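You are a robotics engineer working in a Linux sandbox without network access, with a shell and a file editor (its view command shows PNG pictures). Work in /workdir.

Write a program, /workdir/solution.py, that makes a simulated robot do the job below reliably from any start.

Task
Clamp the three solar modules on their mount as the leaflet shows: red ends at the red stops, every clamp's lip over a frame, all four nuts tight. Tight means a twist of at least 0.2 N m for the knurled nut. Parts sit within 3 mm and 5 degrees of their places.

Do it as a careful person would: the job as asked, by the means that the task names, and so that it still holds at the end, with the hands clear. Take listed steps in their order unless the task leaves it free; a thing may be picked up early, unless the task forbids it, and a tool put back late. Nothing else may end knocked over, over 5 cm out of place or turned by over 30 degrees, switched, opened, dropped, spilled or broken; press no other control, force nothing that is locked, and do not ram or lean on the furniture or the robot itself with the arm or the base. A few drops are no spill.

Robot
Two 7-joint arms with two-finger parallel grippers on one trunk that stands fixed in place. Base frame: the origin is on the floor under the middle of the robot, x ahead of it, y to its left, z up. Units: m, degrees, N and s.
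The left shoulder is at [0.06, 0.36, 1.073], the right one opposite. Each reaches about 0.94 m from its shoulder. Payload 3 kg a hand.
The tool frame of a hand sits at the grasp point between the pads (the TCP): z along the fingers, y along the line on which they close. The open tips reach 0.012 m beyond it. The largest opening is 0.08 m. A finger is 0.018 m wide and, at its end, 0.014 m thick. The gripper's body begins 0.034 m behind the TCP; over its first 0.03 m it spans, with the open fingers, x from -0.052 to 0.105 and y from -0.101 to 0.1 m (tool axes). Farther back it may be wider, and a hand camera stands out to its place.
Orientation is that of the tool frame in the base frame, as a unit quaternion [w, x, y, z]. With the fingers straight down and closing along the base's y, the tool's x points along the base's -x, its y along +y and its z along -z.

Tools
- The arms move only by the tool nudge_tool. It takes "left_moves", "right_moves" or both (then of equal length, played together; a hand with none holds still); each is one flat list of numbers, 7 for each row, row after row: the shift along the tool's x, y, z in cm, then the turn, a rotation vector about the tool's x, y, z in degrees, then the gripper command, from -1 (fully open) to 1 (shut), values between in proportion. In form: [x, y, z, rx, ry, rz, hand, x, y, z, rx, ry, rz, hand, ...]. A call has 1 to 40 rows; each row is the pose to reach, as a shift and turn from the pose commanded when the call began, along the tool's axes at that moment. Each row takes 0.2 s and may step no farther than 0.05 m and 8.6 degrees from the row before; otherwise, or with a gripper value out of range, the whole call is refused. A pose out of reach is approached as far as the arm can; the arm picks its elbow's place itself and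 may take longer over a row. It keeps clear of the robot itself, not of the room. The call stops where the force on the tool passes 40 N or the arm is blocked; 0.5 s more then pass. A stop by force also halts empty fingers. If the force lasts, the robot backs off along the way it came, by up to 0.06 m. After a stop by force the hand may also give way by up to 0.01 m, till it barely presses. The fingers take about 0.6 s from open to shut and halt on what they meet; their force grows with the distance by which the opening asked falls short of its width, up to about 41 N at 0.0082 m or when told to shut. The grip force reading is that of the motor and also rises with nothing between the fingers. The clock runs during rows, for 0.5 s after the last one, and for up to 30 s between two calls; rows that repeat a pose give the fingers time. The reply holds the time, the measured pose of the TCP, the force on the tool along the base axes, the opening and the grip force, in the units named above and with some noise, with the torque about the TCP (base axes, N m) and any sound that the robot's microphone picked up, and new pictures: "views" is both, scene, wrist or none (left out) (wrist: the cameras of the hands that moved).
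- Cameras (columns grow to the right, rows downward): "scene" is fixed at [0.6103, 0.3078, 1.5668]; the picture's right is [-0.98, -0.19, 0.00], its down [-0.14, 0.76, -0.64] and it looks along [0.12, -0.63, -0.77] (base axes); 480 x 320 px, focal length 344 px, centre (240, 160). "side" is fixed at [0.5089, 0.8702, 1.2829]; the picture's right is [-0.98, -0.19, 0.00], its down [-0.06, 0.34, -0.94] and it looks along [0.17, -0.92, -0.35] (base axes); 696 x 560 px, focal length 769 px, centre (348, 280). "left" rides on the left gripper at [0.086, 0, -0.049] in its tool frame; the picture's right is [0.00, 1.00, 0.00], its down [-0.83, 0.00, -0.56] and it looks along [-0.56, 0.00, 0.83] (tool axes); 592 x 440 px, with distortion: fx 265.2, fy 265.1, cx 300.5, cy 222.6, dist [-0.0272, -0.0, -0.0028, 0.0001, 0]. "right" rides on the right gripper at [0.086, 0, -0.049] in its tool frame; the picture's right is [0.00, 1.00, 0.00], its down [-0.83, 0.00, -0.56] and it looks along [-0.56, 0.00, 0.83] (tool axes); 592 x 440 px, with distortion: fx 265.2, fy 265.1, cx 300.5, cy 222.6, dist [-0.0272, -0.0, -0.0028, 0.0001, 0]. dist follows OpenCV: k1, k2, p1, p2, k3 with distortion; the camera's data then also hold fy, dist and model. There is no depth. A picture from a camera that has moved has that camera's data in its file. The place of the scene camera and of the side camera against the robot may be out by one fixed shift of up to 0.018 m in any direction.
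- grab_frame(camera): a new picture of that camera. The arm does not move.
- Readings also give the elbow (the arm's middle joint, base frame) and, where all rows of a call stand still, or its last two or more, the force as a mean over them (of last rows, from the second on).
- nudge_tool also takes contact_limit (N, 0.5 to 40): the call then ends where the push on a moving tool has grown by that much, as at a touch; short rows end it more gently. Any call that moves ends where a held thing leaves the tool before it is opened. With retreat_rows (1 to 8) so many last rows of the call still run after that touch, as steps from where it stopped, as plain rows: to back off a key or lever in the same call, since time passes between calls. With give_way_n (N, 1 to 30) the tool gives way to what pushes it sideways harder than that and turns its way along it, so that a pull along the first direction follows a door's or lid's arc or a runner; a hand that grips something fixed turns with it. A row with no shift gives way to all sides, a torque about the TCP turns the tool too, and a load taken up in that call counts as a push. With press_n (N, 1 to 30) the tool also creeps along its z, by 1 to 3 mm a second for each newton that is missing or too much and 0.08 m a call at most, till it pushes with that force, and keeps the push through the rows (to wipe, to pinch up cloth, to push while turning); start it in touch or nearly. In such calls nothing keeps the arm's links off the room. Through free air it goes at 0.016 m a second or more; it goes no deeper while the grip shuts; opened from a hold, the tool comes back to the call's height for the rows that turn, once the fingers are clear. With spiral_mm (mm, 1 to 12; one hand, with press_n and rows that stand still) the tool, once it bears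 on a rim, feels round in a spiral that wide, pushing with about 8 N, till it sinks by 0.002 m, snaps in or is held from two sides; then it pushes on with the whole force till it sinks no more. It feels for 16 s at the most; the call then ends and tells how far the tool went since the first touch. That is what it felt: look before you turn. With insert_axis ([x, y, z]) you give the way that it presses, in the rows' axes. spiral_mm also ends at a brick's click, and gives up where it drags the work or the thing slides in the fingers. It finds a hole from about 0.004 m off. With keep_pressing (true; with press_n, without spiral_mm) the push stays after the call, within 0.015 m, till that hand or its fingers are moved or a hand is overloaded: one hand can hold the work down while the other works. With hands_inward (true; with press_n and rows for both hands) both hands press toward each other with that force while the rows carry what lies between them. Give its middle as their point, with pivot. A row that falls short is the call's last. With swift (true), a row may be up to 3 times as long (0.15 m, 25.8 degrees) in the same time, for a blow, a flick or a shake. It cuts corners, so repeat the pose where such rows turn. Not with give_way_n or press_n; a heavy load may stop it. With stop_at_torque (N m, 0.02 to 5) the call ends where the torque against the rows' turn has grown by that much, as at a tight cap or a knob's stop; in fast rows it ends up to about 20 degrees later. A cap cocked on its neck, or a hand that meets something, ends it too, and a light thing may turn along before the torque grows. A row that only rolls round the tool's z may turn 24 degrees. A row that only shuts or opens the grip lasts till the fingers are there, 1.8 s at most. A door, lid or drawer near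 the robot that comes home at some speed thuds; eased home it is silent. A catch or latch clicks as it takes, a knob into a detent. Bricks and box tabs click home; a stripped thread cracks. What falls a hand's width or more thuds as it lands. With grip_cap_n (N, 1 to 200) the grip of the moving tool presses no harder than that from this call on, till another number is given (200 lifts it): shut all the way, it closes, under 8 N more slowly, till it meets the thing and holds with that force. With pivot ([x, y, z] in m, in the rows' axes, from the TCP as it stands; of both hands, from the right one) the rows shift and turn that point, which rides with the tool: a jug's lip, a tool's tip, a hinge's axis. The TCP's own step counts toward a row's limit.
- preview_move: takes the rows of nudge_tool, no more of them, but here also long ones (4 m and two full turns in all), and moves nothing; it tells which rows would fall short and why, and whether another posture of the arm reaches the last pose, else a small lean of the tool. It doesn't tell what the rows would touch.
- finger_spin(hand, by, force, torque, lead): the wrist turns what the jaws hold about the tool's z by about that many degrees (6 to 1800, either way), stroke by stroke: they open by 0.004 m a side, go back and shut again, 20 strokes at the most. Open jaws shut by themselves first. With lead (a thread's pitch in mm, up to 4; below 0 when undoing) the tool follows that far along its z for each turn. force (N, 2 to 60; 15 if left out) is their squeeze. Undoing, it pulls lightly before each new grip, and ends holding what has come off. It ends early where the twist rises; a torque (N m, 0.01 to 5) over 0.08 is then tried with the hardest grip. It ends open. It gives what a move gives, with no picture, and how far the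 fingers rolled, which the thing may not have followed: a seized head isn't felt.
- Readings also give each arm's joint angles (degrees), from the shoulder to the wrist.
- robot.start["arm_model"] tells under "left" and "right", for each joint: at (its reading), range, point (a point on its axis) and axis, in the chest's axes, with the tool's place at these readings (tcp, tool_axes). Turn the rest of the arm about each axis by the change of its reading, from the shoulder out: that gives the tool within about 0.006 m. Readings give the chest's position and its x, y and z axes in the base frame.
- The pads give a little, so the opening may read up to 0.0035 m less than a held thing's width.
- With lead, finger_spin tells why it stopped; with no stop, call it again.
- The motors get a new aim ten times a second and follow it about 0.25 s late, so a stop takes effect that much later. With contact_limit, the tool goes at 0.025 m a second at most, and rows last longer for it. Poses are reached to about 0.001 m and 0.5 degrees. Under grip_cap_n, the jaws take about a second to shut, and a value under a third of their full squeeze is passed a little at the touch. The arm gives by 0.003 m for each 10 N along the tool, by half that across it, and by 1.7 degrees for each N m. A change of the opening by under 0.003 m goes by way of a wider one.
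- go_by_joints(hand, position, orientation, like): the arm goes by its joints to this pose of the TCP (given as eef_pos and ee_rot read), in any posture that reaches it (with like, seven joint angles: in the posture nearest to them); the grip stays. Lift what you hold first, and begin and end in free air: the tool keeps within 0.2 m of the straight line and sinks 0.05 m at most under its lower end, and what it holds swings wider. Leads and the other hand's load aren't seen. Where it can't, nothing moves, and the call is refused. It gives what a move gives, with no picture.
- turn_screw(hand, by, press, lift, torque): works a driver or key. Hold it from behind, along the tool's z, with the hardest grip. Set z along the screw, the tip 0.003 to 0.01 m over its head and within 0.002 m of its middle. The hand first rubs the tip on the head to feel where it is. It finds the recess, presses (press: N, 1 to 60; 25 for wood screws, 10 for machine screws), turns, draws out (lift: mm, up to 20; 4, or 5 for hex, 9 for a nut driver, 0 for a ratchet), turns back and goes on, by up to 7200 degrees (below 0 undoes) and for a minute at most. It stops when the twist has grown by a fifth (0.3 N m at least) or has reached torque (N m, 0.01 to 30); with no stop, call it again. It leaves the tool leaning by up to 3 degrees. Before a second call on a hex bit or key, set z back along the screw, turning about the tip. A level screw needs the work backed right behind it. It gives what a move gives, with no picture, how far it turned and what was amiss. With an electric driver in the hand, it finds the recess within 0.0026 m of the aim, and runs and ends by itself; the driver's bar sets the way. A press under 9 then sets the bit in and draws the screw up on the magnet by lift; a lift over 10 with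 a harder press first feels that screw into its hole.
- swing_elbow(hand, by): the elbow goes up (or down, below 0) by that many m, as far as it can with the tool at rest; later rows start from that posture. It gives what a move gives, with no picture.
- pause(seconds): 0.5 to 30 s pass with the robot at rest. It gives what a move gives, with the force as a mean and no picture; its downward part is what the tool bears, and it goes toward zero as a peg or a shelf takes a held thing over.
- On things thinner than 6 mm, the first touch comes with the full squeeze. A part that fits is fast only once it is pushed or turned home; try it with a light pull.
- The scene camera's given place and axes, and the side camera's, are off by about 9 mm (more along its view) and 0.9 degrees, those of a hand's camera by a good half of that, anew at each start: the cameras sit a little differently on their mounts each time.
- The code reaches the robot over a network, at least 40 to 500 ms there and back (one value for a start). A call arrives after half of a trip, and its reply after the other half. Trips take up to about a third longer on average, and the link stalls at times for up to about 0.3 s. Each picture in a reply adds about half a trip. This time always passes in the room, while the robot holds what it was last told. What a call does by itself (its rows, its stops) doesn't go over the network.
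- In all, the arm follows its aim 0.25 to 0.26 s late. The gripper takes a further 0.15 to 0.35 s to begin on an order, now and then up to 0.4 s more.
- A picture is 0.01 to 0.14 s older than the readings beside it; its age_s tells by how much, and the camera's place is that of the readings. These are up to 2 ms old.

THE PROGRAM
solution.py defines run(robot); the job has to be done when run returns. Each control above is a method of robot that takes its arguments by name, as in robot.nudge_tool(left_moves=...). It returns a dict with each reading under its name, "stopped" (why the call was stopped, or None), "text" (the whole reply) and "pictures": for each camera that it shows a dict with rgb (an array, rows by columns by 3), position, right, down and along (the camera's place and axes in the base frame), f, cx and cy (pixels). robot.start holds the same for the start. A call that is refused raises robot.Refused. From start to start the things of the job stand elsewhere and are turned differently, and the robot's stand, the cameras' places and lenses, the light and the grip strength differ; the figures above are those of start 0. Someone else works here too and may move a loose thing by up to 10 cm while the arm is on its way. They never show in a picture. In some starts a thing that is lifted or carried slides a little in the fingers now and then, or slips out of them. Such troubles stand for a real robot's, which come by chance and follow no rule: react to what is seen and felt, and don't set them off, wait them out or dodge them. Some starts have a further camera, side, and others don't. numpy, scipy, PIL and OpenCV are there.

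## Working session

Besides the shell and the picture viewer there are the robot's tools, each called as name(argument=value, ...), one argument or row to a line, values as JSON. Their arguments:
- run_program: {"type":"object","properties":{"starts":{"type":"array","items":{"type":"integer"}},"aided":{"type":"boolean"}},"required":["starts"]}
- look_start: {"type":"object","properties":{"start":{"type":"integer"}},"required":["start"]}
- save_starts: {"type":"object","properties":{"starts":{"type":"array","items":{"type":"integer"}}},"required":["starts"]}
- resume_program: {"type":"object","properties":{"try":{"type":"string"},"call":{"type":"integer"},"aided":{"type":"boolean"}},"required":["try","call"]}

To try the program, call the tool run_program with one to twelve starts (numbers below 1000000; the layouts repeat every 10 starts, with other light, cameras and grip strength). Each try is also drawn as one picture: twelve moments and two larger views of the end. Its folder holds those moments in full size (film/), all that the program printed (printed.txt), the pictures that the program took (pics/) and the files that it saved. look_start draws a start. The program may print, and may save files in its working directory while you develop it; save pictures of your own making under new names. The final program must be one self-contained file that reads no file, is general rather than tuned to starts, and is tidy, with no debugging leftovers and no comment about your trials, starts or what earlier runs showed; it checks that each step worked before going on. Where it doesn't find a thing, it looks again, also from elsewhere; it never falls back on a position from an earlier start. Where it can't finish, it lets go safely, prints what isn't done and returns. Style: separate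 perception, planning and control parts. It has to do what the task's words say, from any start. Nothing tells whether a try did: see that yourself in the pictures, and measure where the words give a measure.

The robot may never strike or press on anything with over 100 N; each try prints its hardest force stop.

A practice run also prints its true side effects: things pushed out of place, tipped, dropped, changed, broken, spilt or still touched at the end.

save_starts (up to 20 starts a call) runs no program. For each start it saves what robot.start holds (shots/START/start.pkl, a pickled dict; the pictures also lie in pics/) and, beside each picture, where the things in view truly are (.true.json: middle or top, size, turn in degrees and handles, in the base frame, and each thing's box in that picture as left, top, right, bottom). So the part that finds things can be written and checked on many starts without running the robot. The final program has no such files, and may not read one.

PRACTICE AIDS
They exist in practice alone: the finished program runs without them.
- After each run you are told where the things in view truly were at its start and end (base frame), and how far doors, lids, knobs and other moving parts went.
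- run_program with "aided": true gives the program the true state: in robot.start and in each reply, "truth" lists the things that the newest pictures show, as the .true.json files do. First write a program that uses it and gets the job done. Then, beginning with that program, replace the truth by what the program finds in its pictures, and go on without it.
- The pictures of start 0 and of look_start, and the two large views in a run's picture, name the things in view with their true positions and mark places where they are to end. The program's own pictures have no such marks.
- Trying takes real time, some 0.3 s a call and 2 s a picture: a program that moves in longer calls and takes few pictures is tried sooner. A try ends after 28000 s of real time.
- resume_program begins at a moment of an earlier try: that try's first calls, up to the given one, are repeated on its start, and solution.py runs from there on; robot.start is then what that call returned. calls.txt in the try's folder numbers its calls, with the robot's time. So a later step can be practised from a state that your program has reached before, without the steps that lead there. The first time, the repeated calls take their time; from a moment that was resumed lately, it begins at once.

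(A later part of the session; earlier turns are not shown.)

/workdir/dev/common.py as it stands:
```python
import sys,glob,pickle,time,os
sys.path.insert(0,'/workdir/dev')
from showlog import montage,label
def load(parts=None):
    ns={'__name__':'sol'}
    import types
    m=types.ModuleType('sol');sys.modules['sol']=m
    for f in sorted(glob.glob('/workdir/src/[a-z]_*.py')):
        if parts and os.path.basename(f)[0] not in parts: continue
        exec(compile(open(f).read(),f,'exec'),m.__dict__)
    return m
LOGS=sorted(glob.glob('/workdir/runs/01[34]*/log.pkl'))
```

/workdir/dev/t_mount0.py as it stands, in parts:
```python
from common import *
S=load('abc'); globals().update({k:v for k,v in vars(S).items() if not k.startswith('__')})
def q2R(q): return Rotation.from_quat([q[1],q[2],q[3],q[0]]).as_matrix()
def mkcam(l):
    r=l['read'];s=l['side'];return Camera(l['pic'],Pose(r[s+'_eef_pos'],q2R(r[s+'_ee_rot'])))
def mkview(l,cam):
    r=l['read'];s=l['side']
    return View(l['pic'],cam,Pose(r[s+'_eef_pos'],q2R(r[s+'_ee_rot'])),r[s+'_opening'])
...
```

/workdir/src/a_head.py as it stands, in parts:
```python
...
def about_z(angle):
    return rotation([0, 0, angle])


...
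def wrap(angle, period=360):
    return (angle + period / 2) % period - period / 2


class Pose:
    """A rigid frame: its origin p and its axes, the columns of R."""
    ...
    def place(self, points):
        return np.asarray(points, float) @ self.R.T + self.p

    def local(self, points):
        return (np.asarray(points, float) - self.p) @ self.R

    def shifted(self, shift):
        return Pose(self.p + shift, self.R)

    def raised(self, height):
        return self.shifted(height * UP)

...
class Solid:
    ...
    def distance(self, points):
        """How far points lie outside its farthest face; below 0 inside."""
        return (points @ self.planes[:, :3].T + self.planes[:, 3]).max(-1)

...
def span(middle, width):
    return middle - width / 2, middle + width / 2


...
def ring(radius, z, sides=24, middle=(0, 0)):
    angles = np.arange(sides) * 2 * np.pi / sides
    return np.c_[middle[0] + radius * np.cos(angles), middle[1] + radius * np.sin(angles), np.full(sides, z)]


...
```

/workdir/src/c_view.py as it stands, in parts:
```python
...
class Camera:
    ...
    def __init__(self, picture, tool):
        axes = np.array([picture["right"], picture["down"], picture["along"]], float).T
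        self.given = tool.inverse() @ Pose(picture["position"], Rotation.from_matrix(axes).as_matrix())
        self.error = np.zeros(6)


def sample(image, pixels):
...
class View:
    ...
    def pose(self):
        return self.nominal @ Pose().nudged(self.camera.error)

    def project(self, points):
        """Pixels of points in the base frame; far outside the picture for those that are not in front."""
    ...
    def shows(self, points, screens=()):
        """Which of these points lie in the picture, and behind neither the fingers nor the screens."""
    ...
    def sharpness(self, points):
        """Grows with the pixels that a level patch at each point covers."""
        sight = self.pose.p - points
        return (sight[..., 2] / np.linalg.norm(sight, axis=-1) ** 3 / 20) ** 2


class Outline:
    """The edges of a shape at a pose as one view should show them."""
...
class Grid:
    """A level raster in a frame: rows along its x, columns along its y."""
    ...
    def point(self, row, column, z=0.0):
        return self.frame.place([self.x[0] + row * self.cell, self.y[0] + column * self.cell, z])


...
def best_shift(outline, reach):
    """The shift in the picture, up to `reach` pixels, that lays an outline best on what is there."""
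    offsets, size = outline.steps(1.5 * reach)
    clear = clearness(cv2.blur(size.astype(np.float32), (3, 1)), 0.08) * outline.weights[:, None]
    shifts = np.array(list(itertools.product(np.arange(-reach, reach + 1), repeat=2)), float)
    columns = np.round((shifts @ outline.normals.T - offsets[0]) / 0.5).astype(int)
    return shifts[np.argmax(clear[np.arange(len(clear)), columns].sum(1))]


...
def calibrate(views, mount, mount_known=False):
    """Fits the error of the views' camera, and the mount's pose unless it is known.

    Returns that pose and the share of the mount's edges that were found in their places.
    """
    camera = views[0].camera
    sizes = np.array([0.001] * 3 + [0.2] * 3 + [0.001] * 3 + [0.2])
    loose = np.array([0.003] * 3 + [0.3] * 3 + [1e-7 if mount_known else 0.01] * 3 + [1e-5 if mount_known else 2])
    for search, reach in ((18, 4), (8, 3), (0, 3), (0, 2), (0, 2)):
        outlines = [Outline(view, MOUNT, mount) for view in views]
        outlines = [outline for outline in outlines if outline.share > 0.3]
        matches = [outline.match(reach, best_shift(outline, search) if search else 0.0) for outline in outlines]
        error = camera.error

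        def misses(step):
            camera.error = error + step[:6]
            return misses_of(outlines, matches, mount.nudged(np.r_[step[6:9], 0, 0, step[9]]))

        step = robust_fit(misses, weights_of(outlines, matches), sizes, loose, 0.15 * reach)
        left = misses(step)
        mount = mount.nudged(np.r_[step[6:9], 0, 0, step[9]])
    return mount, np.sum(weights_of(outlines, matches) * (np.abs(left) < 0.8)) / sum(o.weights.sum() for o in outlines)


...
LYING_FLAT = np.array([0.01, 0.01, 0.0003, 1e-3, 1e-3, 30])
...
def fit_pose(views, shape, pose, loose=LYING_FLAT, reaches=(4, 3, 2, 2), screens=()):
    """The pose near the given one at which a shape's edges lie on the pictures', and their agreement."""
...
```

View /workdir/view/a.png

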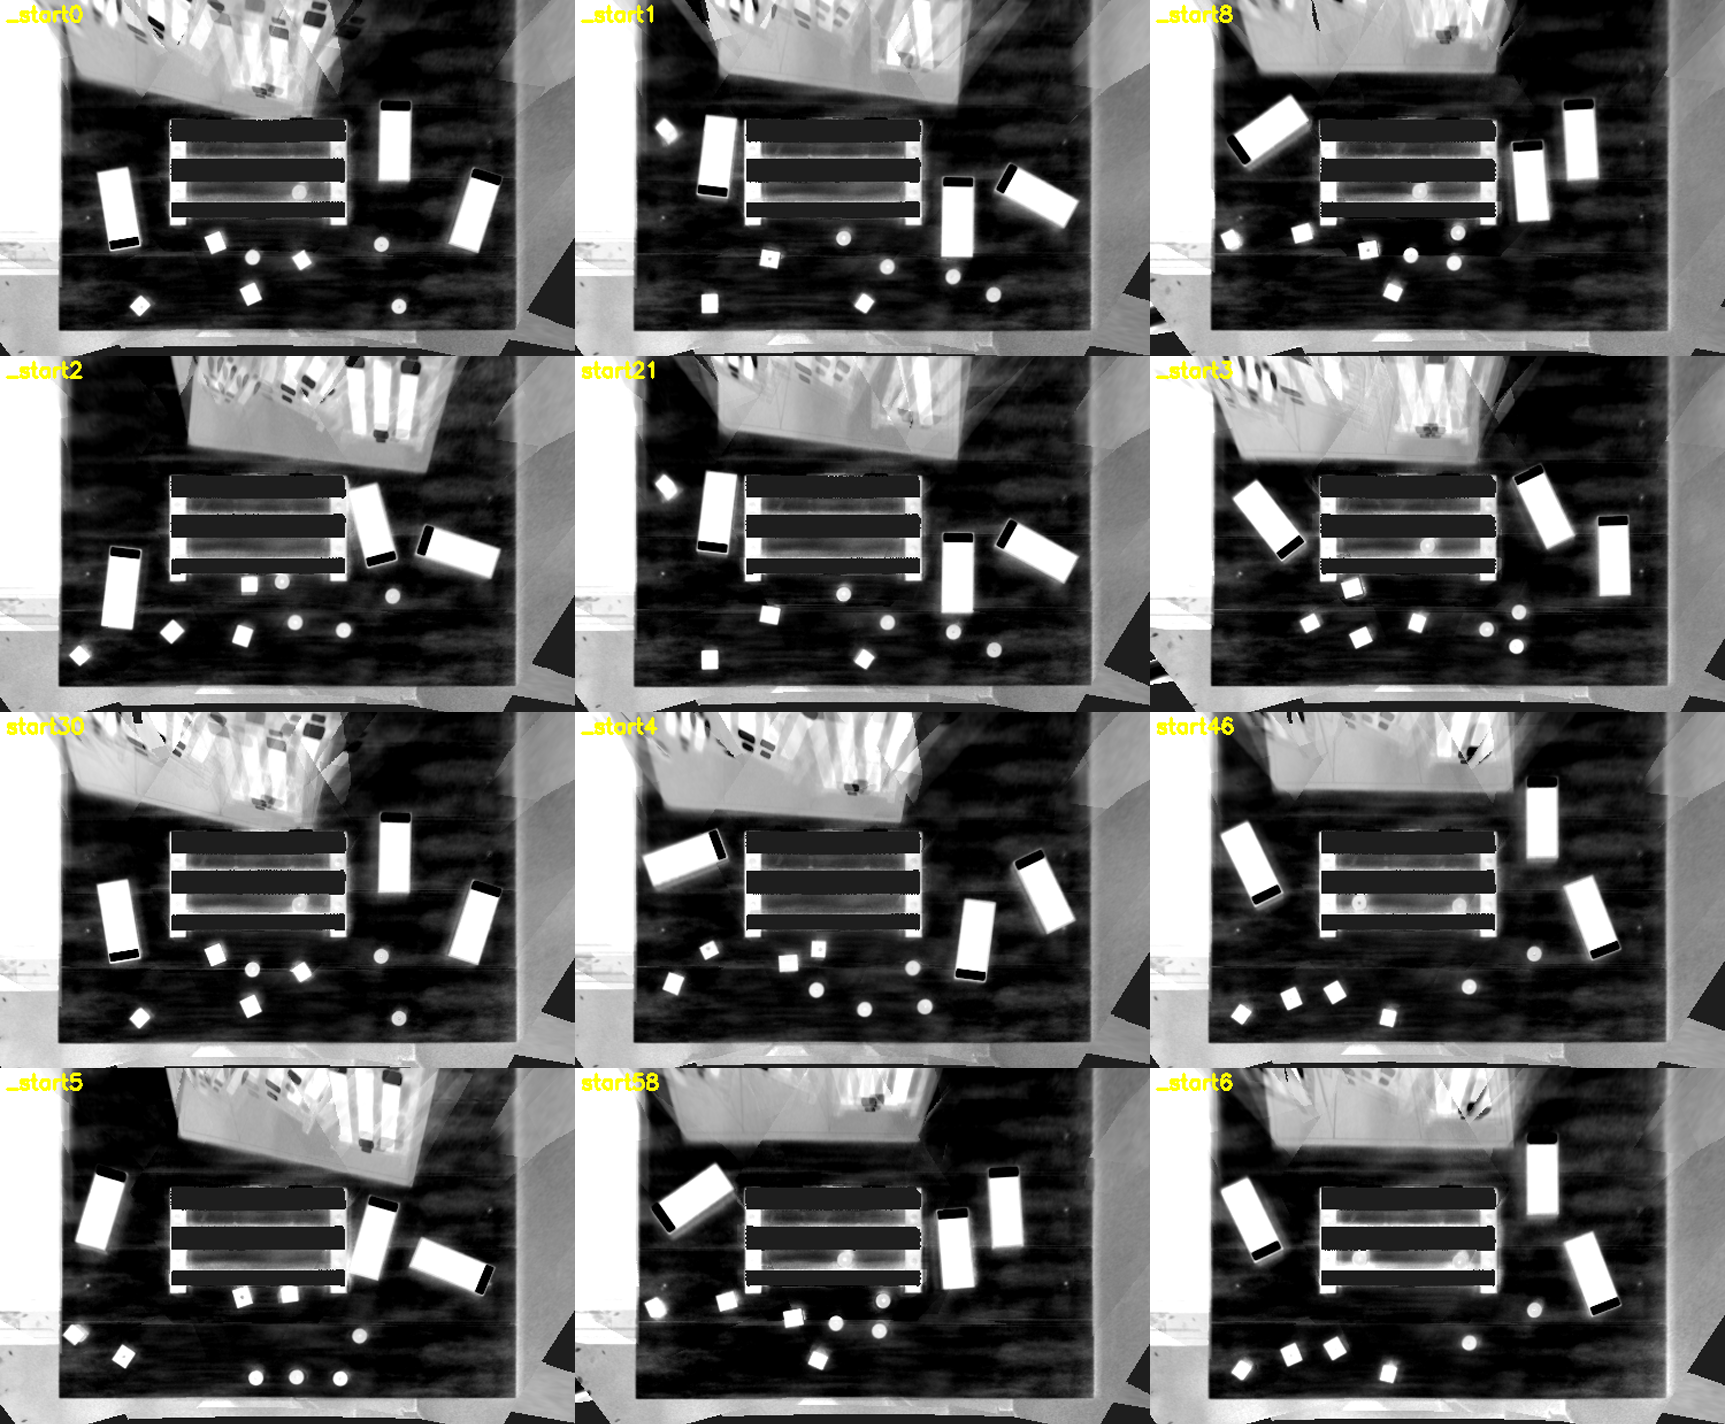

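```bash
cd /workdir; python - <<'E'
s=open('src/c_view.py').read()
s=s.replace('''        self.error = np.zeros(6)
''','''        self.error = np.zeros(6)
        self.wood = None
''',1)
s=s.replace('''    """The shift in the picture, up to `reach` pixels, that lays an outline best on what is there."""''','''    """The shift in the picture, up to `reach` pixels, that lays an outline best on what is there, and its score."""''')
s=s.replace('''    return shifts[np.argmax(clear[np.arange(len(clear)), columns].sum(1))]
''','''    scores = clear[np.arange(len(clear)), columns].sum(1) / outline.weights.sum()
    return shifts[np.argmax(scores)], scores.max()
''').replace("best_shift(outline, search) if search","best_shift(outline, search)[0] if search")
open('src/c_view.py','w').write(s)
E
cat > src/d_find.py <<'E'


@dataclass(eq=False)
class Part:
    kind: Kind
    pose: Pose
    score: float = 1.0


WOOD_TO_METAL = 0.22
GOOD_FIT = 0.45


def rails_of(mount):
    return [(MOUNT.solids[:3], mount)]


def learn_wood(views, mount):
    """Notes how warm the table's wood looks to the views' camera."""
    points = Grid(mount, (-0.26, -0.11), (-0.4, 0.3), 0.005).points(-RAIL_HEIGHT)
    views[0].camera.wood = np.median(np.concatenate(
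        [sample(view.warmth, view.project(points))[view.shows(points)] for view in views]))


def strangeness(views, points, screens=()):
    """For each point, how unlike wood it looks (0 to 1) in the views that show it, and whether any does."""
    total, weight = 0.0, 1e-9
    for view in views:
        cold = (view.camera.wood - sample(view.warmth, view.project(points))) / WOOD_TO_METAL
        sharp = view.shows(points, screens) * view.sharpness(points)
        total, weight = total + sharp * np.clip(np.maximum(cold, -cold - 0.8), 0, 1), weight + sharp
    return (total / weight).astype(np.float32), (weight > 0.003).astype(np.float32)


def stand_out(strange, seen, inner, outer):
    """How much stranger a patch is than the band around it, for each place of the patch."""
    def mean(mask):
        mask = mask.astype(np.float32) / mask.sum()
        cover = cv2.filter2D(seen, -1, mask, borderType=cv2.BORDER_CONSTANT)
        return cv2.filter2D(strange * seen, -1, mask, borderType=cv2.BORDER_CONSTANT) / (cover + 0.05), cover
    (patch, cover), (band, _) = mean(inner), mean(outer & ~inner)
    return (patch - band) * (cover > 0.4)


def peaks(scores, least, apart, most):
    scores = scores.copy()
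    for _ in range(most):
        _, score, _, (column, row) = cv2.minMaxLoc(scores)
        if score < least:
            return
        yield row, column
        cv2.circle(scores, (column, row), apart, 0, -1)


def sharpest(views, point, screens=(), most=3):
    showing = [view for view in views if view.shows(point[None], screens)[0]]
    return sorted(showing, key=lambda view: -view.sharpness(point))[:most]


def slide_into_place(view, shape, pose, reach, screens=()):
    """The pose moved level by up to `reach` to where its outline fits the picture best, and that fit."""
    outline = Outline(view, shape, pose, screens)
    if outline.share < 0.25:
        return pose, 0.0
    slopes = (view.project(pose.p + 0.001 * np.eye(3)[:2]) - view.project(pose.p)).T / 0.001
    shift, score = best_shift(outline, int(np.clip(reach * np.linalg.norm(slopes, 2), 3, 24)))
    return pose.shifted(np.r_[np.linalg.solve(slopes, shift), 0]), score


def best_part(views, kind, poses, reach, screens=(), loose=LYING_FLAT, tries=3):
    """The best fit of a kind of part that starts from any of these poses."""
    slid = sorted((slide_into_place(views[0], kind.shape, pose, reach, screens) for pose in poses), key=lambda s: -s[1])
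    fits = [fit_pose(views, kind.shape, pose, loose, screens=screens) for pose, _ in slid[:tries]]
    return Part(kind, *max(fits, key=lambda fit: fit[1]))


def darkness(views, part):
    """A small part's top against the table around it: well under 1 for a black one."""
    ratios = []
    for view in views:
        top, around = (np.median(sample(view.tones, view.project(part.pose.place(ring(radius, 0))))[:, 0])
                       for radius in (0.007, 0.04))
        ratios.append(top / around)
    return min(ratios)


def find_modules(views, grid, strange, seen, screens):
    yaws = np.arange(0, 180, 6)
    scores = []
    for yaw in yaws:
        points = np.abs(Grid(Pose(R=about_z(-yaw)), span(0, 0.18), span(0, 0.18), grid.cell).points())
        inner, outer = ((points[..., 0] < MODULE_SIZE[0] / 2 + rim) & (points[..., 1] < MODULE_SIZE[1] / 2 + rim)
                        for rim in (0, 0.012))
        scores.append(stand_out(strange, seen, inner, outer))
    for row, column in peaks(np.max(scores, 0), 0.5, 25, 6):
        middle = grid.point(row, column, MODULE.height)
        yaw = grid.frame.yaw + yaws[np.argmax([score[row, column] for score in scores])]
        near = sharpest(views, middle, screens)
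        poses = [Pose(middle, about_z(yaw + flip + turn)) for flip in (0, 180) for turn in (-3, 0, 3)]
        if near:
            yield best_part(near, MODULE, poses, 0.008, screens)


def find_small_parts(views, grid, strange, seen, screens):
    radius = np.linalg.norm(Grid(Pose(), span(0, 0.05), span(0, 0.05), grid.cell).points(), axis=-1)
    for row, column in peaks(stand_out(strange, seen, radius < 0.013, radius < 0.024), 0.2, 10, 20):
        near = sharpest(views, grid.point(row, column, NUT.height), screens)
        found = []
        for kind in SMALL_KINDS if near else ():
            middle = grid.point(row, column, kind.height)
            poses = [Pose(middle, about_z(yaw)) for yaw in np.arange(0, max(kind.period, 1), 12)]
            found.append(best_part(near, kind, poses, 0.007, screens))
        if found:
            yield found, near


def find_parts(views, mount, x, y):
    """The parts that lie on the table in this stretch of the mount's frame."""
    grid = Grid(mount.raised(-RAIL_HEIGHT), x, y, 0.002)
    screens = rails_of(mount)
    points = grid.points(0.015)
    strange, seen = strangeness(views, points, screens)
    for solid in MOUNT.solids[-2:]:
        seen[solid.distance(mount.local(grid.points(0.01))) < 0.002] = 0
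    parts = [part for part in find_modules(views, grid, strange, seen, screens) if part.score > GOOD_FIT]
    for part in parts:
        seen[part.kind.shape.solids[0].distance(part.pose.local(grid.points(0.01))) < 0.002] = 0
    return parts, list(find_small_parts(views, grid, strange, seen, screens))
E
sed -i "s/S=load('abc')/S=load('abcd')/" dev/t_mount0.py
cat > dev/t_find.py <<'E'
from t_mount0 import *
cal=pickle.load(open('dev/cal.pkl','rb'))
NAMES={'solar module':0.754,'mid clamp':0.755,'end clamp':0.758,'knurled nut':0.757}
def truepose(t):
    R=about_z(t['yaw']+(90 if t['name']=='solar module' else 0));p=np.array([*t['centre'][:2],NAMES[t['name']]])
    if t['name']=='end clamp': p=p-R[:,0]*0.0035
    return Pose(p,R)
if __name__=='__main__':
  rows=[]
  for f in LOGS:
    X=pickle.load(open(f,'rb'));L=X['log'];cam=mkcam(L[0]);cam.error=cal[f][2];M=Pose(*cal[f][:2])
    vs=[mkview(l,cam) for l in L[:10]];learn_wood(vs,M)
    t0=time.time();mods,small=find_parts(vs,M,(-0.29,0.2),(-0.47,0.37));dt=time.time()-t0
    T=[(t['name'],truepose(t)) for t in X['truth']];out=[]
    for m in mods:
        n,P=min(T,key=lambda t:np.linalg.norm(t[1].p-m.pose.p));out.append('%.2f/%.1f/%.0f'%(m.score,np.linalg.norm((P.p-m.pose.p)[:2])*1000,wrap(P.yaw-m.pose.yaw)))
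    for fd,near in small:
        n,P=min(T,key=lambda t:np.linalg.norm(t[1].p-fd[2].pose.p))
        if np.linalg.norm(P.p-fd[2].pose.p)>0.015: n='none'
        k=[p for p in fd if p.kind.name==n]
        e=(np.linalg.norm((P.p-k[0].pose.p)[:2])*1000,wrap(P.yaw-k[0].pose.yaw,k[0].kind.period) if k[0].kind.period else 0) if k else (0,0)
        rows.append((f[-15:-8],n,[p.score for p in fd],darkness(near,fd[1]),e,fd[2].pose.p))
    print(f[-15:-8],'%.1fs'%dt,out,len(small),sum(r[0]==f[-15:-8] and r[1]!='none' for r in rows))
  for j,n in enumerate(['mid clamp','end clamp','knurled nut','none']):
    R=[r for r in rows if r[1]==n];A=np.array([r[2] for r in R])
    print(n,len(R),'min',A.min(0).round(2),'max',A.max(0).round(2),'dark',np.percentile([r[3] for r in R],[0,50,100]).round(2))
    for r in R:
        if (j<3 and (r[2][j]-max(np.delete(r[2],j))<0.08 or r[4][0]>1.5 or abs(r[4][1])>3)) or (j==3 and max(r[2])>0.38): print('    ',r[0],np.round(r[2],2),round(r[3],2),np.round(r[4],1),r[5].round(3))
E
python dev/t_find.py
```

```text
_start0 16.8s ['0.90/0.6/-0', '0.76/0.6/-0', '0.83/0.5/0'] 20 7
_start1 17.6s ['0.84/1.3/-0', '0.82/0.7/-0', '0.83/1.2/-0'] 20 8
_start8 17.3s ['0.79/0.4/-1', '0.78/0.4/0', '0.72/0.7/-1'] 20 7
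_start2 21.5s ['0.86/0.8/-1', '0.80/0.7/0', '0.87/0.6/0'] 20 8
start21 21.8s ['0.84/0.8/0', '0.79/0.4/0', '0.78/0.9/-0'] 20 8
_start3 16.0s ['0.87/0.3/-0', '0.87/0.5/0', '0.84/0.4/-0'] 20 7
start30 19.6s ['0.92/0.5/-0', '0.79/0.4/-0', '0.85/0.2/0'] 20 7
_start4 19.6s ['0.83/0.8/0', '0.71/0.8/0', '0.80/0.4/-0'] 20 8
start46 20.1s ['0.78/0.8/-0', '0.84/0.4/0', '0.83/0.2/0'] 20 6
_start5 18.5s ['0.77/0.9/1', '0.86/0.3/0', '0.90/0.3/-0'] 20 8
start58 21.6s ['0.76/0.5/-0', '0.91/0.2/0', '0.74/0.4/-0'] 20 7
_start6 24.5s ['0.69/0.9/-0', '0.74/0.2/-0', '0.73/0.7/0'] 20 6
start69 23.9s ['0.83/0.7/-0', '0.85/0.2/-0', '0.84/0.3/0'] 20 8
_start7 22.7s ['0.81/0.7/-0', '0.91/0.1/-0', '0.85/1.0/-0'] 20 8
_start9 23.3s ['0.77/0.5/-0', '0.83/0.9/-0', '0.84/0.4/0'] 20 8
mid clamp 30 min [0.76 0.15 0.25] max [0.93 0.47 0.56] dark [0.91 1.12 1.33]
end clamp 30 min [0.34 0.62 0.23] max [0.71 0.84 0.63] dark [0.32 0.37 0.45]
     _start0 [0.69 0.76 0.5 ] 0.36 [0.  0.2] [ 0.554 -0.027  0.757]
     _start0 [0.69 0.77 0.5 ] 0.38 [0.1 0.4] [ 0.638 -0.309  0.758]
     _start8 [0.68 0.73 0.47] 0.36 [ 0.7 -0.4] [ 0.583 -0.156  0.756]
     _start2 [0.69 0.66 0.42] 0.43 [0.5 0. ] [ 0.688 -0.215  0.757]
     start30 [0.71 0.79 0.49] 0.37 [0.8 0.4] [ 0.554 -0.026  0.757]
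     start46 [0.68 0.73 0.63] 0.39 [0.3 0.3] [0.56  0.058 0.757]
     start58 [0.7  0.78 0.51] 0.38 [ 0.7 -0.6] [ 0.584 -0.155  0.756]
     _start6 [0.62 0.67 0.49] 0.37 [ 0.1 -0. ] [ 0.556 -0.198  0.757]
     _start6 [0.5  0.69 0.62] 0.45 [0.1 0.5] [0.561 0.058 0.757]
     start69 [0.65 0.71 0.44] 0.38 [0.4 0.2] [ 0.653 -0.109  0.758]
knurled nut 51 min [0.25 0.26 0.77] max [0.42 0.39 0.92] dark [0.88 0.99 1.22]
none 189 min [0.09 0.06 0.05] max [0.43 0.34 0.37] dark [0.29 0.81 1.05]
     _start1 [0.4  0.34 0.27] 0.3 [0 0] [0.842 0.048 0.756]
     start21 [0.39 0.34 0.28] 0.29 [0 0] [0.843 0.049 0.756]
     _start5 [0.43 0.3  0.37] 0.7 [0 0] [ 0.721 -0.389  0.757]
```

```bash
cd /workdir && ls -la . src dev && cat src/a_head.py src/b_models.py
```

```text
.:
total 40
drwxr-xr-x  9 agent agent 4096 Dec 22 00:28 .
drwxr-xr-x 22 root  root  4096 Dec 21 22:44 ..
drwxr-xr-x  2 agent agent 4096 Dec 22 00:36 dev
drwxr-xr-x  2 agent agent 4096 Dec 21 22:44 pics
drwxr-xr-x 28 agent agent 4096 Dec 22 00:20 runs
drwxr-xr-x 22 agent agent 4096 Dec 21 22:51 shots
-rw-r--r--  1 agent agent 3877 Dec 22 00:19 solution.py
drwxr-xr-x  2 agent agent 4096 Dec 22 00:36 src
drwxr-xr-x  3 agent agent 4096 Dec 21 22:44 start0
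drwxr-xr-x  2 agent agent 4096 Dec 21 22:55 view

dev:
total 88
drwxr-xr-x 2 agent agent 4096 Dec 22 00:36 .
drwxr-xr-x 9 agent agent 4096 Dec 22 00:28 ..
-rw-r--r-- 1 agent agent 1766 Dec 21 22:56 ba.py
-rw-r--r-- 1 agent agent 2621 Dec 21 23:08 base.py
-rw-r--r-- 1 agent agent 4256 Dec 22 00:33 cal.pkl
-rw-r--r-- 1 agent agent 3877 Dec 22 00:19 collect.py
-rw-r--r-- 1 agent agent  468 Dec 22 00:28 common.py
-rw-r--r-- 1 agent agent  582 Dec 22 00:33 dim.pkl
-rw-r--r-- 1 agent agent 1597 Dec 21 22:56 geo.py
-rw-r--r-- 1 agent agent  176 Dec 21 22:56 he0.npy
-rw-r--r-- 1 agent agent 1371 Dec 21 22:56 m1.py
-rw-r--r-- 1 agent agent 2894 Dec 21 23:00 m2.py
-rw-r--r-- 1 agent agent  585 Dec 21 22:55 show.py
-rw-r--r-- 1 agent agent  938 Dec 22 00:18 showlog.py
-rw-r--r-- 1 agent agent 1906 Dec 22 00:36 t_find.py
-rw-r--r-- 1 agent agent 1007 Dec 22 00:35 t_map.py
-rw-r--r-- 1 agent agent  800 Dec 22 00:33 t_mod0.py
-rw-r--r-- 1 agent agent 1317 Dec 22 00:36 t_mount0.py
-rw-r--r-- 1 agent agent  515 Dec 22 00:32 t_mount1.py
-rw-r--r-- 1 agent agent 3023 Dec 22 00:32 t_mount2.py
-rw-r--r-- 1 agent agent 2872 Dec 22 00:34 t_parts.py

src:
total 48
drwxr-xr-x 2 agent agent  4096 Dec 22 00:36 .
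drwxr-xr-x 9 agent agent  4096 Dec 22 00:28 ..
-rw-r--r-- 1 agent agent  7509 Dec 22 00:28 a_head.py
-rw-r--r-- 1 agent agent  4428 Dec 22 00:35 b_models.py
-rw-r--r-- 1 agent agent 13512 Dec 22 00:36 c_view.py
-rw-r--r-- 1 agent agent  5689 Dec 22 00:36 d_find.py
"""Clamps three solar modules on their mount.

The file has four parts:
  geometry    poses, convex solids and the measures of the kit and of the hand
  perception  finds the mount, the room and the parts in the hand cameras' pictures
  planning    chooses grasps, free spots and carrying heights
  control     moves the arms, feels each step home and checks it
Lengths are in metres and angles in degrees.
"""
import itertools
from dataclasses import dataclass
from functools import cached_property

import cv2
import numpy as np
from scipy.spatial import ConvexHull
from scipy.spatial.transform import Rotation

# ============================================================================
# Geometry
# ============================================================================

UP = np.array([0.0, 0.0, 1.0])
FINGERS_DOWN = np.diag([-1.0, 1.0, -1.0])


def rotation(vector):
    return Rotation.from_rotvec(vector, degrees=True).as_matrix()


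def rotation_vector(matrix):
    return Rotation.from_matrix(matrix).as_rotvec(degrees=True)


def about_x(angle):
    return rotation([angle, 0, 0])


def about_y(angle):
    return rotation([0, angle, 0])


def about_z(angle):
    return rotation([0, 0, angle])


def unit(vectors):
    return vectors / np.maximum(np.linalg.norm(vectors, axis=-1, keepdims=True), 1e-12)


def wrap(angle, period=360):
    return (angle + period / 2) % period - period / 2


class Pose:
    """A rigid frame: its origin p and its axes, the columns of R."""

    def __init__(self, p=(0, 0, 0), R=np.eye(3)):
        self.p = np.array(p, float)
        self.R = np.array(R, float)

    def __matmul__(self, other):
        return Pose(self.place(other.p), self.R @ other.R)

    def inverse(self):
        return Pose(-self.R.T @ self.p, self.R.T)

    def place(self, points):
        return np.asarray(points, float) @ self.R.T + self.p

    def local(self, points):
        return (np.asarray(points, float) - self.p) @ self.R

    def shifted(self, shift):
        return Pose(self.p + shift, self.R)

    def raised(self, height):
        return self.shifted(height * UP)

    def nudged(self, step):
        """Shifted by step[:3] and turned about its origin by step[3:], in the parent's axes."""
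        return Pose(self.p + step[:3], rotation(step[3:]) @ self.R)

    @property
    def yaw(self):
        return np.degrees(np.arctan2(self.R[1, 0], self.R[0, 0]))

    @property
    def tilt(self):
        return np.degrees(np.arccos(np.clip(self.R[2, 2], -1, 1)))


class Solid:
    """A convex body."""

    def __init__(self, corners):
        self.corners = np.array(corners, float)
        self.hull = ConvexHull(self.corners)
        self.planes = np.unique(self.hull.equations.round(7), axis=0)

    def distance(self, points):
        """How far points lie outside its farthest face; below 0 inside."""
        return (points @ self.planes[:, :3].T + self.planes[:, 3]).max(-1)

    def hides(self, points, eye, grown=-0.0001):
        at_point = points @ self.planes[:, :3].T + self.planes[:, 3] - grown
        rate = self.planes[:, :3] @ eye + self.planes[:, 3] - grown - at_point
        crossing = -at_point / np.where(np.abs(rate) < 1e-12, 1e-12, rate)
        enter = np.where(rate < 0, crossing, 0).max(1)
        leave = np.where(rate >= 0, crossing, 1).min(1)
        return np.maximum(enter, 0) < np.minimum(leave, 1)

    def edges(self):
        """Each edge: its ends and the outward normals of the two faces that meet in it."""
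        normals = self.hull.equations[:, :3]
        for i, face in enumerate(self.hull.simplices):
            for k, j in enumerate(self.hull.neighbors[i]):
                if j > i and normals[i] @ normals[j] < 0.9999:
                    start, end = self.corners[np.delete(face, k)]
                    yield start, end, normals[i], normals[j]


def corners(x, y, z):
    return np.array(list(itertools.product(x, y, z)), float)


def span(middle, width):
    return middle - width / 2, middle + width / 2


def box(x, y, z):
    return Solid(corners(x, y, z))


def ring(radius, z, sides=24, middle=(0, 0)):
    angles = np.arange(sides) * 2 * np.pi / sides
    return np.c_[middle[0] + radius * np.cos(angles), middle[1] + radius * np.sin(angles), np.full(sides, z)]


def disc(radius, z, sides=24, middle=(0, 0)):
    return Solid(np.vstack([ring(radius, level, sides, middle) for level in z]))


def rectangle(x, y, z):
    return np.array([[x[0], y[0], z], [x[1], y[0], z], [x[1], y[1], z], [x[0], y[1], z]])


DARK, EITHER, BRIGHT = -1, 0, 1


class Shape:
    """Solids, with the points along their edges and markings at which a picture shows a step.

    Each point has a tangent, the normals of the two faces that meet there, the direction into each
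    face, the shade expected on the inner side and a weight. Creases show between two visible faces;
    other edges show only in the outline.
    """

    def __init__(self, spacing):
        self.spacing = spacing
        self.solids = []
        self.rows = []

    def add_line(self, start, end, normals, inwards, shade, crease, weight):
        length = np.linalg.norm(end - start)
        count = max(1, round(length / self.spacing))
        for share in (np.arange(count) + 0.5) / count:
            self.rows.append(np.r_[start + share * (end - start), (end - start) / length, normals[0], normals[1],
                                   inwards[0], inwards[1], shade, crease, weight])

    def add_solid(self, solid, shade=EITHER, top=1.0, rest=1.0, top_creases=True):
        """The edges of its top face weigh `top`, the others `rest`."""
        self.solids.append(solid)
        highest = solid.corners[:, 2].max()
        for start, end, *normals in solid.edges():
            normals.sort(key=lambda normal: -normal[2])
            on_top = min(start[2], end[2]) > highest - 1e-6
            inwards = [np.cross(normal, unit(end - start)) for normal in normals]
            inwards = [way * -np.sign(way @ other) for way, other in zip(inwards, normals[::-1])]
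            weight = top if on_top else rest
            if weight and np.linalg.norm(end - start) > 0.0008:
                self.add_line(start, end, normals, inwards, shade, on_top and top_creases, weight)

    def add_mark(self, outline, shade, weight=1.0, sides=None, normal=UP):
        """A flat patch whose inside has this shade; `sides` picks some of its sides."""
        middle = outline.mean(0)
        for i in sides or range(len(outline)):
            start, end = outline[i], outline[(i + 1) % len(outline)]
            inward = np.cross(normal, unit(end - start))
            inward *= np.sign(inward @ (middle - start))
            self.add_line(start, end, [normal] * 2, [inward] * 2, shade, True, weight)

    @cached_property
    def table(self):
        return np.array(self.rows)

    def seen_from(self, eye):
        """Points, tangents, inward directions, shades and weights of the edges that show from the eye."""
        rows = self.table
        sight = unit(eye - rows[:, :3])
        first = np.sum(sight * rows[:, 6:9], 1) > 0
        second = np.sum(sight * rows[:, 9:12], 1) > 0
        rows[~first, 12:15] = rows[~first, 15:18]
        rows = rows[(first != second) | (first & second & (rows[:, 19] > 0))]
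        hidden = np.zeros(len(rows), bool)
        for solid in self.solids:
            hidden |= solid.hides(rows[:, :3], eye)
        rows = rows[~hidden]
        return rows[:, :3], rows[:, 3:6], rows[:, 12:15], rows[:, 18], rows[:, 20]


# The mount's frame lies in the middle of the rails' top, with y along the rails.
PITCH = 0.075
SLOTS = PITCH * np.array([-1, 0, 1])
STUDS = PITCH * np.array([-1.5, -0.5, 0.5, 1.5])
RAIL_HEIGHT, RAIL_LENGTH = 0.030, 0.2995
RAILS = ((-0.0788, -0.055), (-0.016, 0.016), (0.055, 0.0788))
GROOVES, GROOVE_WIDTH = (-0.063, 0.0, 0.063), 0.0037
SPACER_SIZE = (0.0096, 0.018)
STOP_X, STOP_SIZE = 0.0747, (0.0076, 0.0355)
BLOCK_HEIGHT = 0.006
STUD_HEIGHT = 0.031


def block(x, y, size):
    """A spacer or a stop, bevelled at its top."""
    bevel = 0.0022
    foot = corners(span(x, size[0]), span(y, size[1]), (0, BLOCK_HEIGHT - bevel))
    top = corners(span(x, size[0] - 2 * bevel), span(y, size[1] - 2 * bevel), [BLOCK_HEIGHT])
    return Solid(np.vstack([foot, top]))


def mount_shape():
    shape = Shape(0.004)
    length = span(0, RAIL_LENGTH)
    for rail, groove in zip(RAILS, GROOVES):
        shape.add_solid(box(rail, length, (-0.016, 0)), top=0.3, rest=0)
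        ends = np.r_[length[0], np.ravel([span(y, 0.022) for y in STUDS]), length[1]]
        for piece in ends.reshape(-1, 2):
            shape.add_mark(rectangle(span(groove, GROOVE_WIDTH), piece, 0.00025), DARK, sides=(1, 3))
    shape.spacing = 0.002
    for side in (-1, 1):
        blocks = [block(side * GROOVES[2], y, SPACER_SIZE) for y in STUDS]
        for solid in blocks + [block(side * STOP_X, y, STOP_SIZE) for y in SLOTS]:
            shape.add_solid(solid, DARK, top_creases=False)
    shape.solids += [disc(0.0028, (0, STUD_HEIGHT), 8, (0, y)) for y in STUDS]
    shape.solids += [box(span(0, 0.182), span(y, 0.026), (-RAIL_HEIGHT, -0.016)) for y in (-0.141, 0.141)]
    return shape


MOUNT = mount_shape()


# A part's frame lies in its top face, at its hole or middle; x points to the red end or to a lip.
MODULE_SIZE = (0.140, 0.055, 0.014)
RED_BAND = ((0.0536, 0.0667), span(0, 0.0488))
CLAMP_BODY, CLAMP_LENGTH, LIP_END, LIP_THICKNESS = 0.0177, 0.0277, 0.0159, 0.0035
NUT_RADIUS, NUT_HEAD, NUT_COLLAR = 0.0125, 0.010, 0.0065


def module_shape():
    shape = Shape(0.004)
    shape.add_solid(box(span(0, 0.1397), span(0, 0.0547), (-MODULE_SIZE[2], -0.0003)), top=0.5, rest=0)
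    for i in range(6):
        cell = rectangle(span(-0.05555 + i * 0.01956, 0.0181), span(0, 0.045), 0.0001)
        shape.add_mark(cell, DARK, sides=(0, 2))
        shape.add_mark(cell, DARK, 0.3, sides=(1, 3))
    shape.add_mark(rectangle(*RED_BAND, 0.0001), DARK)
    return shape


def mid_clamp_shape(height):
    shape = Shape(0.0015)
    length = span(0, CLAMP_LENGTH)
    shape.add_solid(box((-LIP_END, LIP_END), length, (-LIP_THICKNESS, 0)), rest=0.2)
    shape.add_solid(box(span(0, CLAMP_BODY), length, (-height, -LIP_THICKNESS)), top=0, rest=0.2)
    shape.add_mark(ring(0.0037, 0, 20), DARK, 2)
    return shape


def end_clamp_shape(height):
    shape = Shape(0.0015)
    length = span(0, CLAMP_LENGTH)
    shape.add_solid(box((-CLAMP_BODY / 2, LIP_END), length, (-LIP_THICKNESS, 0)), DARK, top_creases=False)
    shape.add_solid(box(span(0, CLAMP_BODY), length, (-height, -LIP_THICKNESS)), DARK, top=0, rest=0.7)
    shape.add_mark(ring(0.0037, 0, 20), DARK, 1.5)
    return shape


def nut_shape(height):
    shape = Shape(0.0015)
    shape.add_solid(disc(NUT_RADIUS, (-NUT_HEAD, -0.0005)), top=0, rest=0.2)
    shape.solids.append(disc(NUT_COLLAR, (-height, -NUT_HEAD), 12))
    shape.add_mark(ring(0.01213, 0, 48), EITHER)
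    shape.add_mark(ring(0.0033, 0, 20), DARK, 2)
    return shape


@dataclass(eq=False)
class Kind:
    name: str
    count: int
    shape: Shape
    height: float
    period: float  # the turn after which it looks the same; 0 for a round thing


MODULE = Kind("solar module", 3, module_shape(), MODULE_SIZE[2], 360)
MID_CLAMP = Kind("mid clamp", 2, mid_clamp_shape(0.0147), 0.015, 180)
END_CLAMP = Kind("end clamp", 2, end_clamp_shape(0.0177), 0.018, 360)
NUT = Kind("knurled nut", 4, nut_shape(0.017), 0.017, 0)
SMALL_KINDS = (MID_CLAMP, END_CLAMP, NUT)


def finger_solids(opening):
    """The two fingers in the tool frame."""
    solids = []
    for side in (-1, 1):
        levels = [corners(span(0, width), side * (opening / 2 + np.array(y)), [z]) for z, width, y in (
            (0.012, 0.018, (0, 0.013)), (-0.006, 0.019, (0, 0.016)), (-0.020, 0.021, (0.006, 0.026)),
            (-0.040, 0.024, (0.0, 0.030)))]
        solids += [Solid(np.vstack(pair)) for pair in zip(levels, levels[1:])]
    return solids
```

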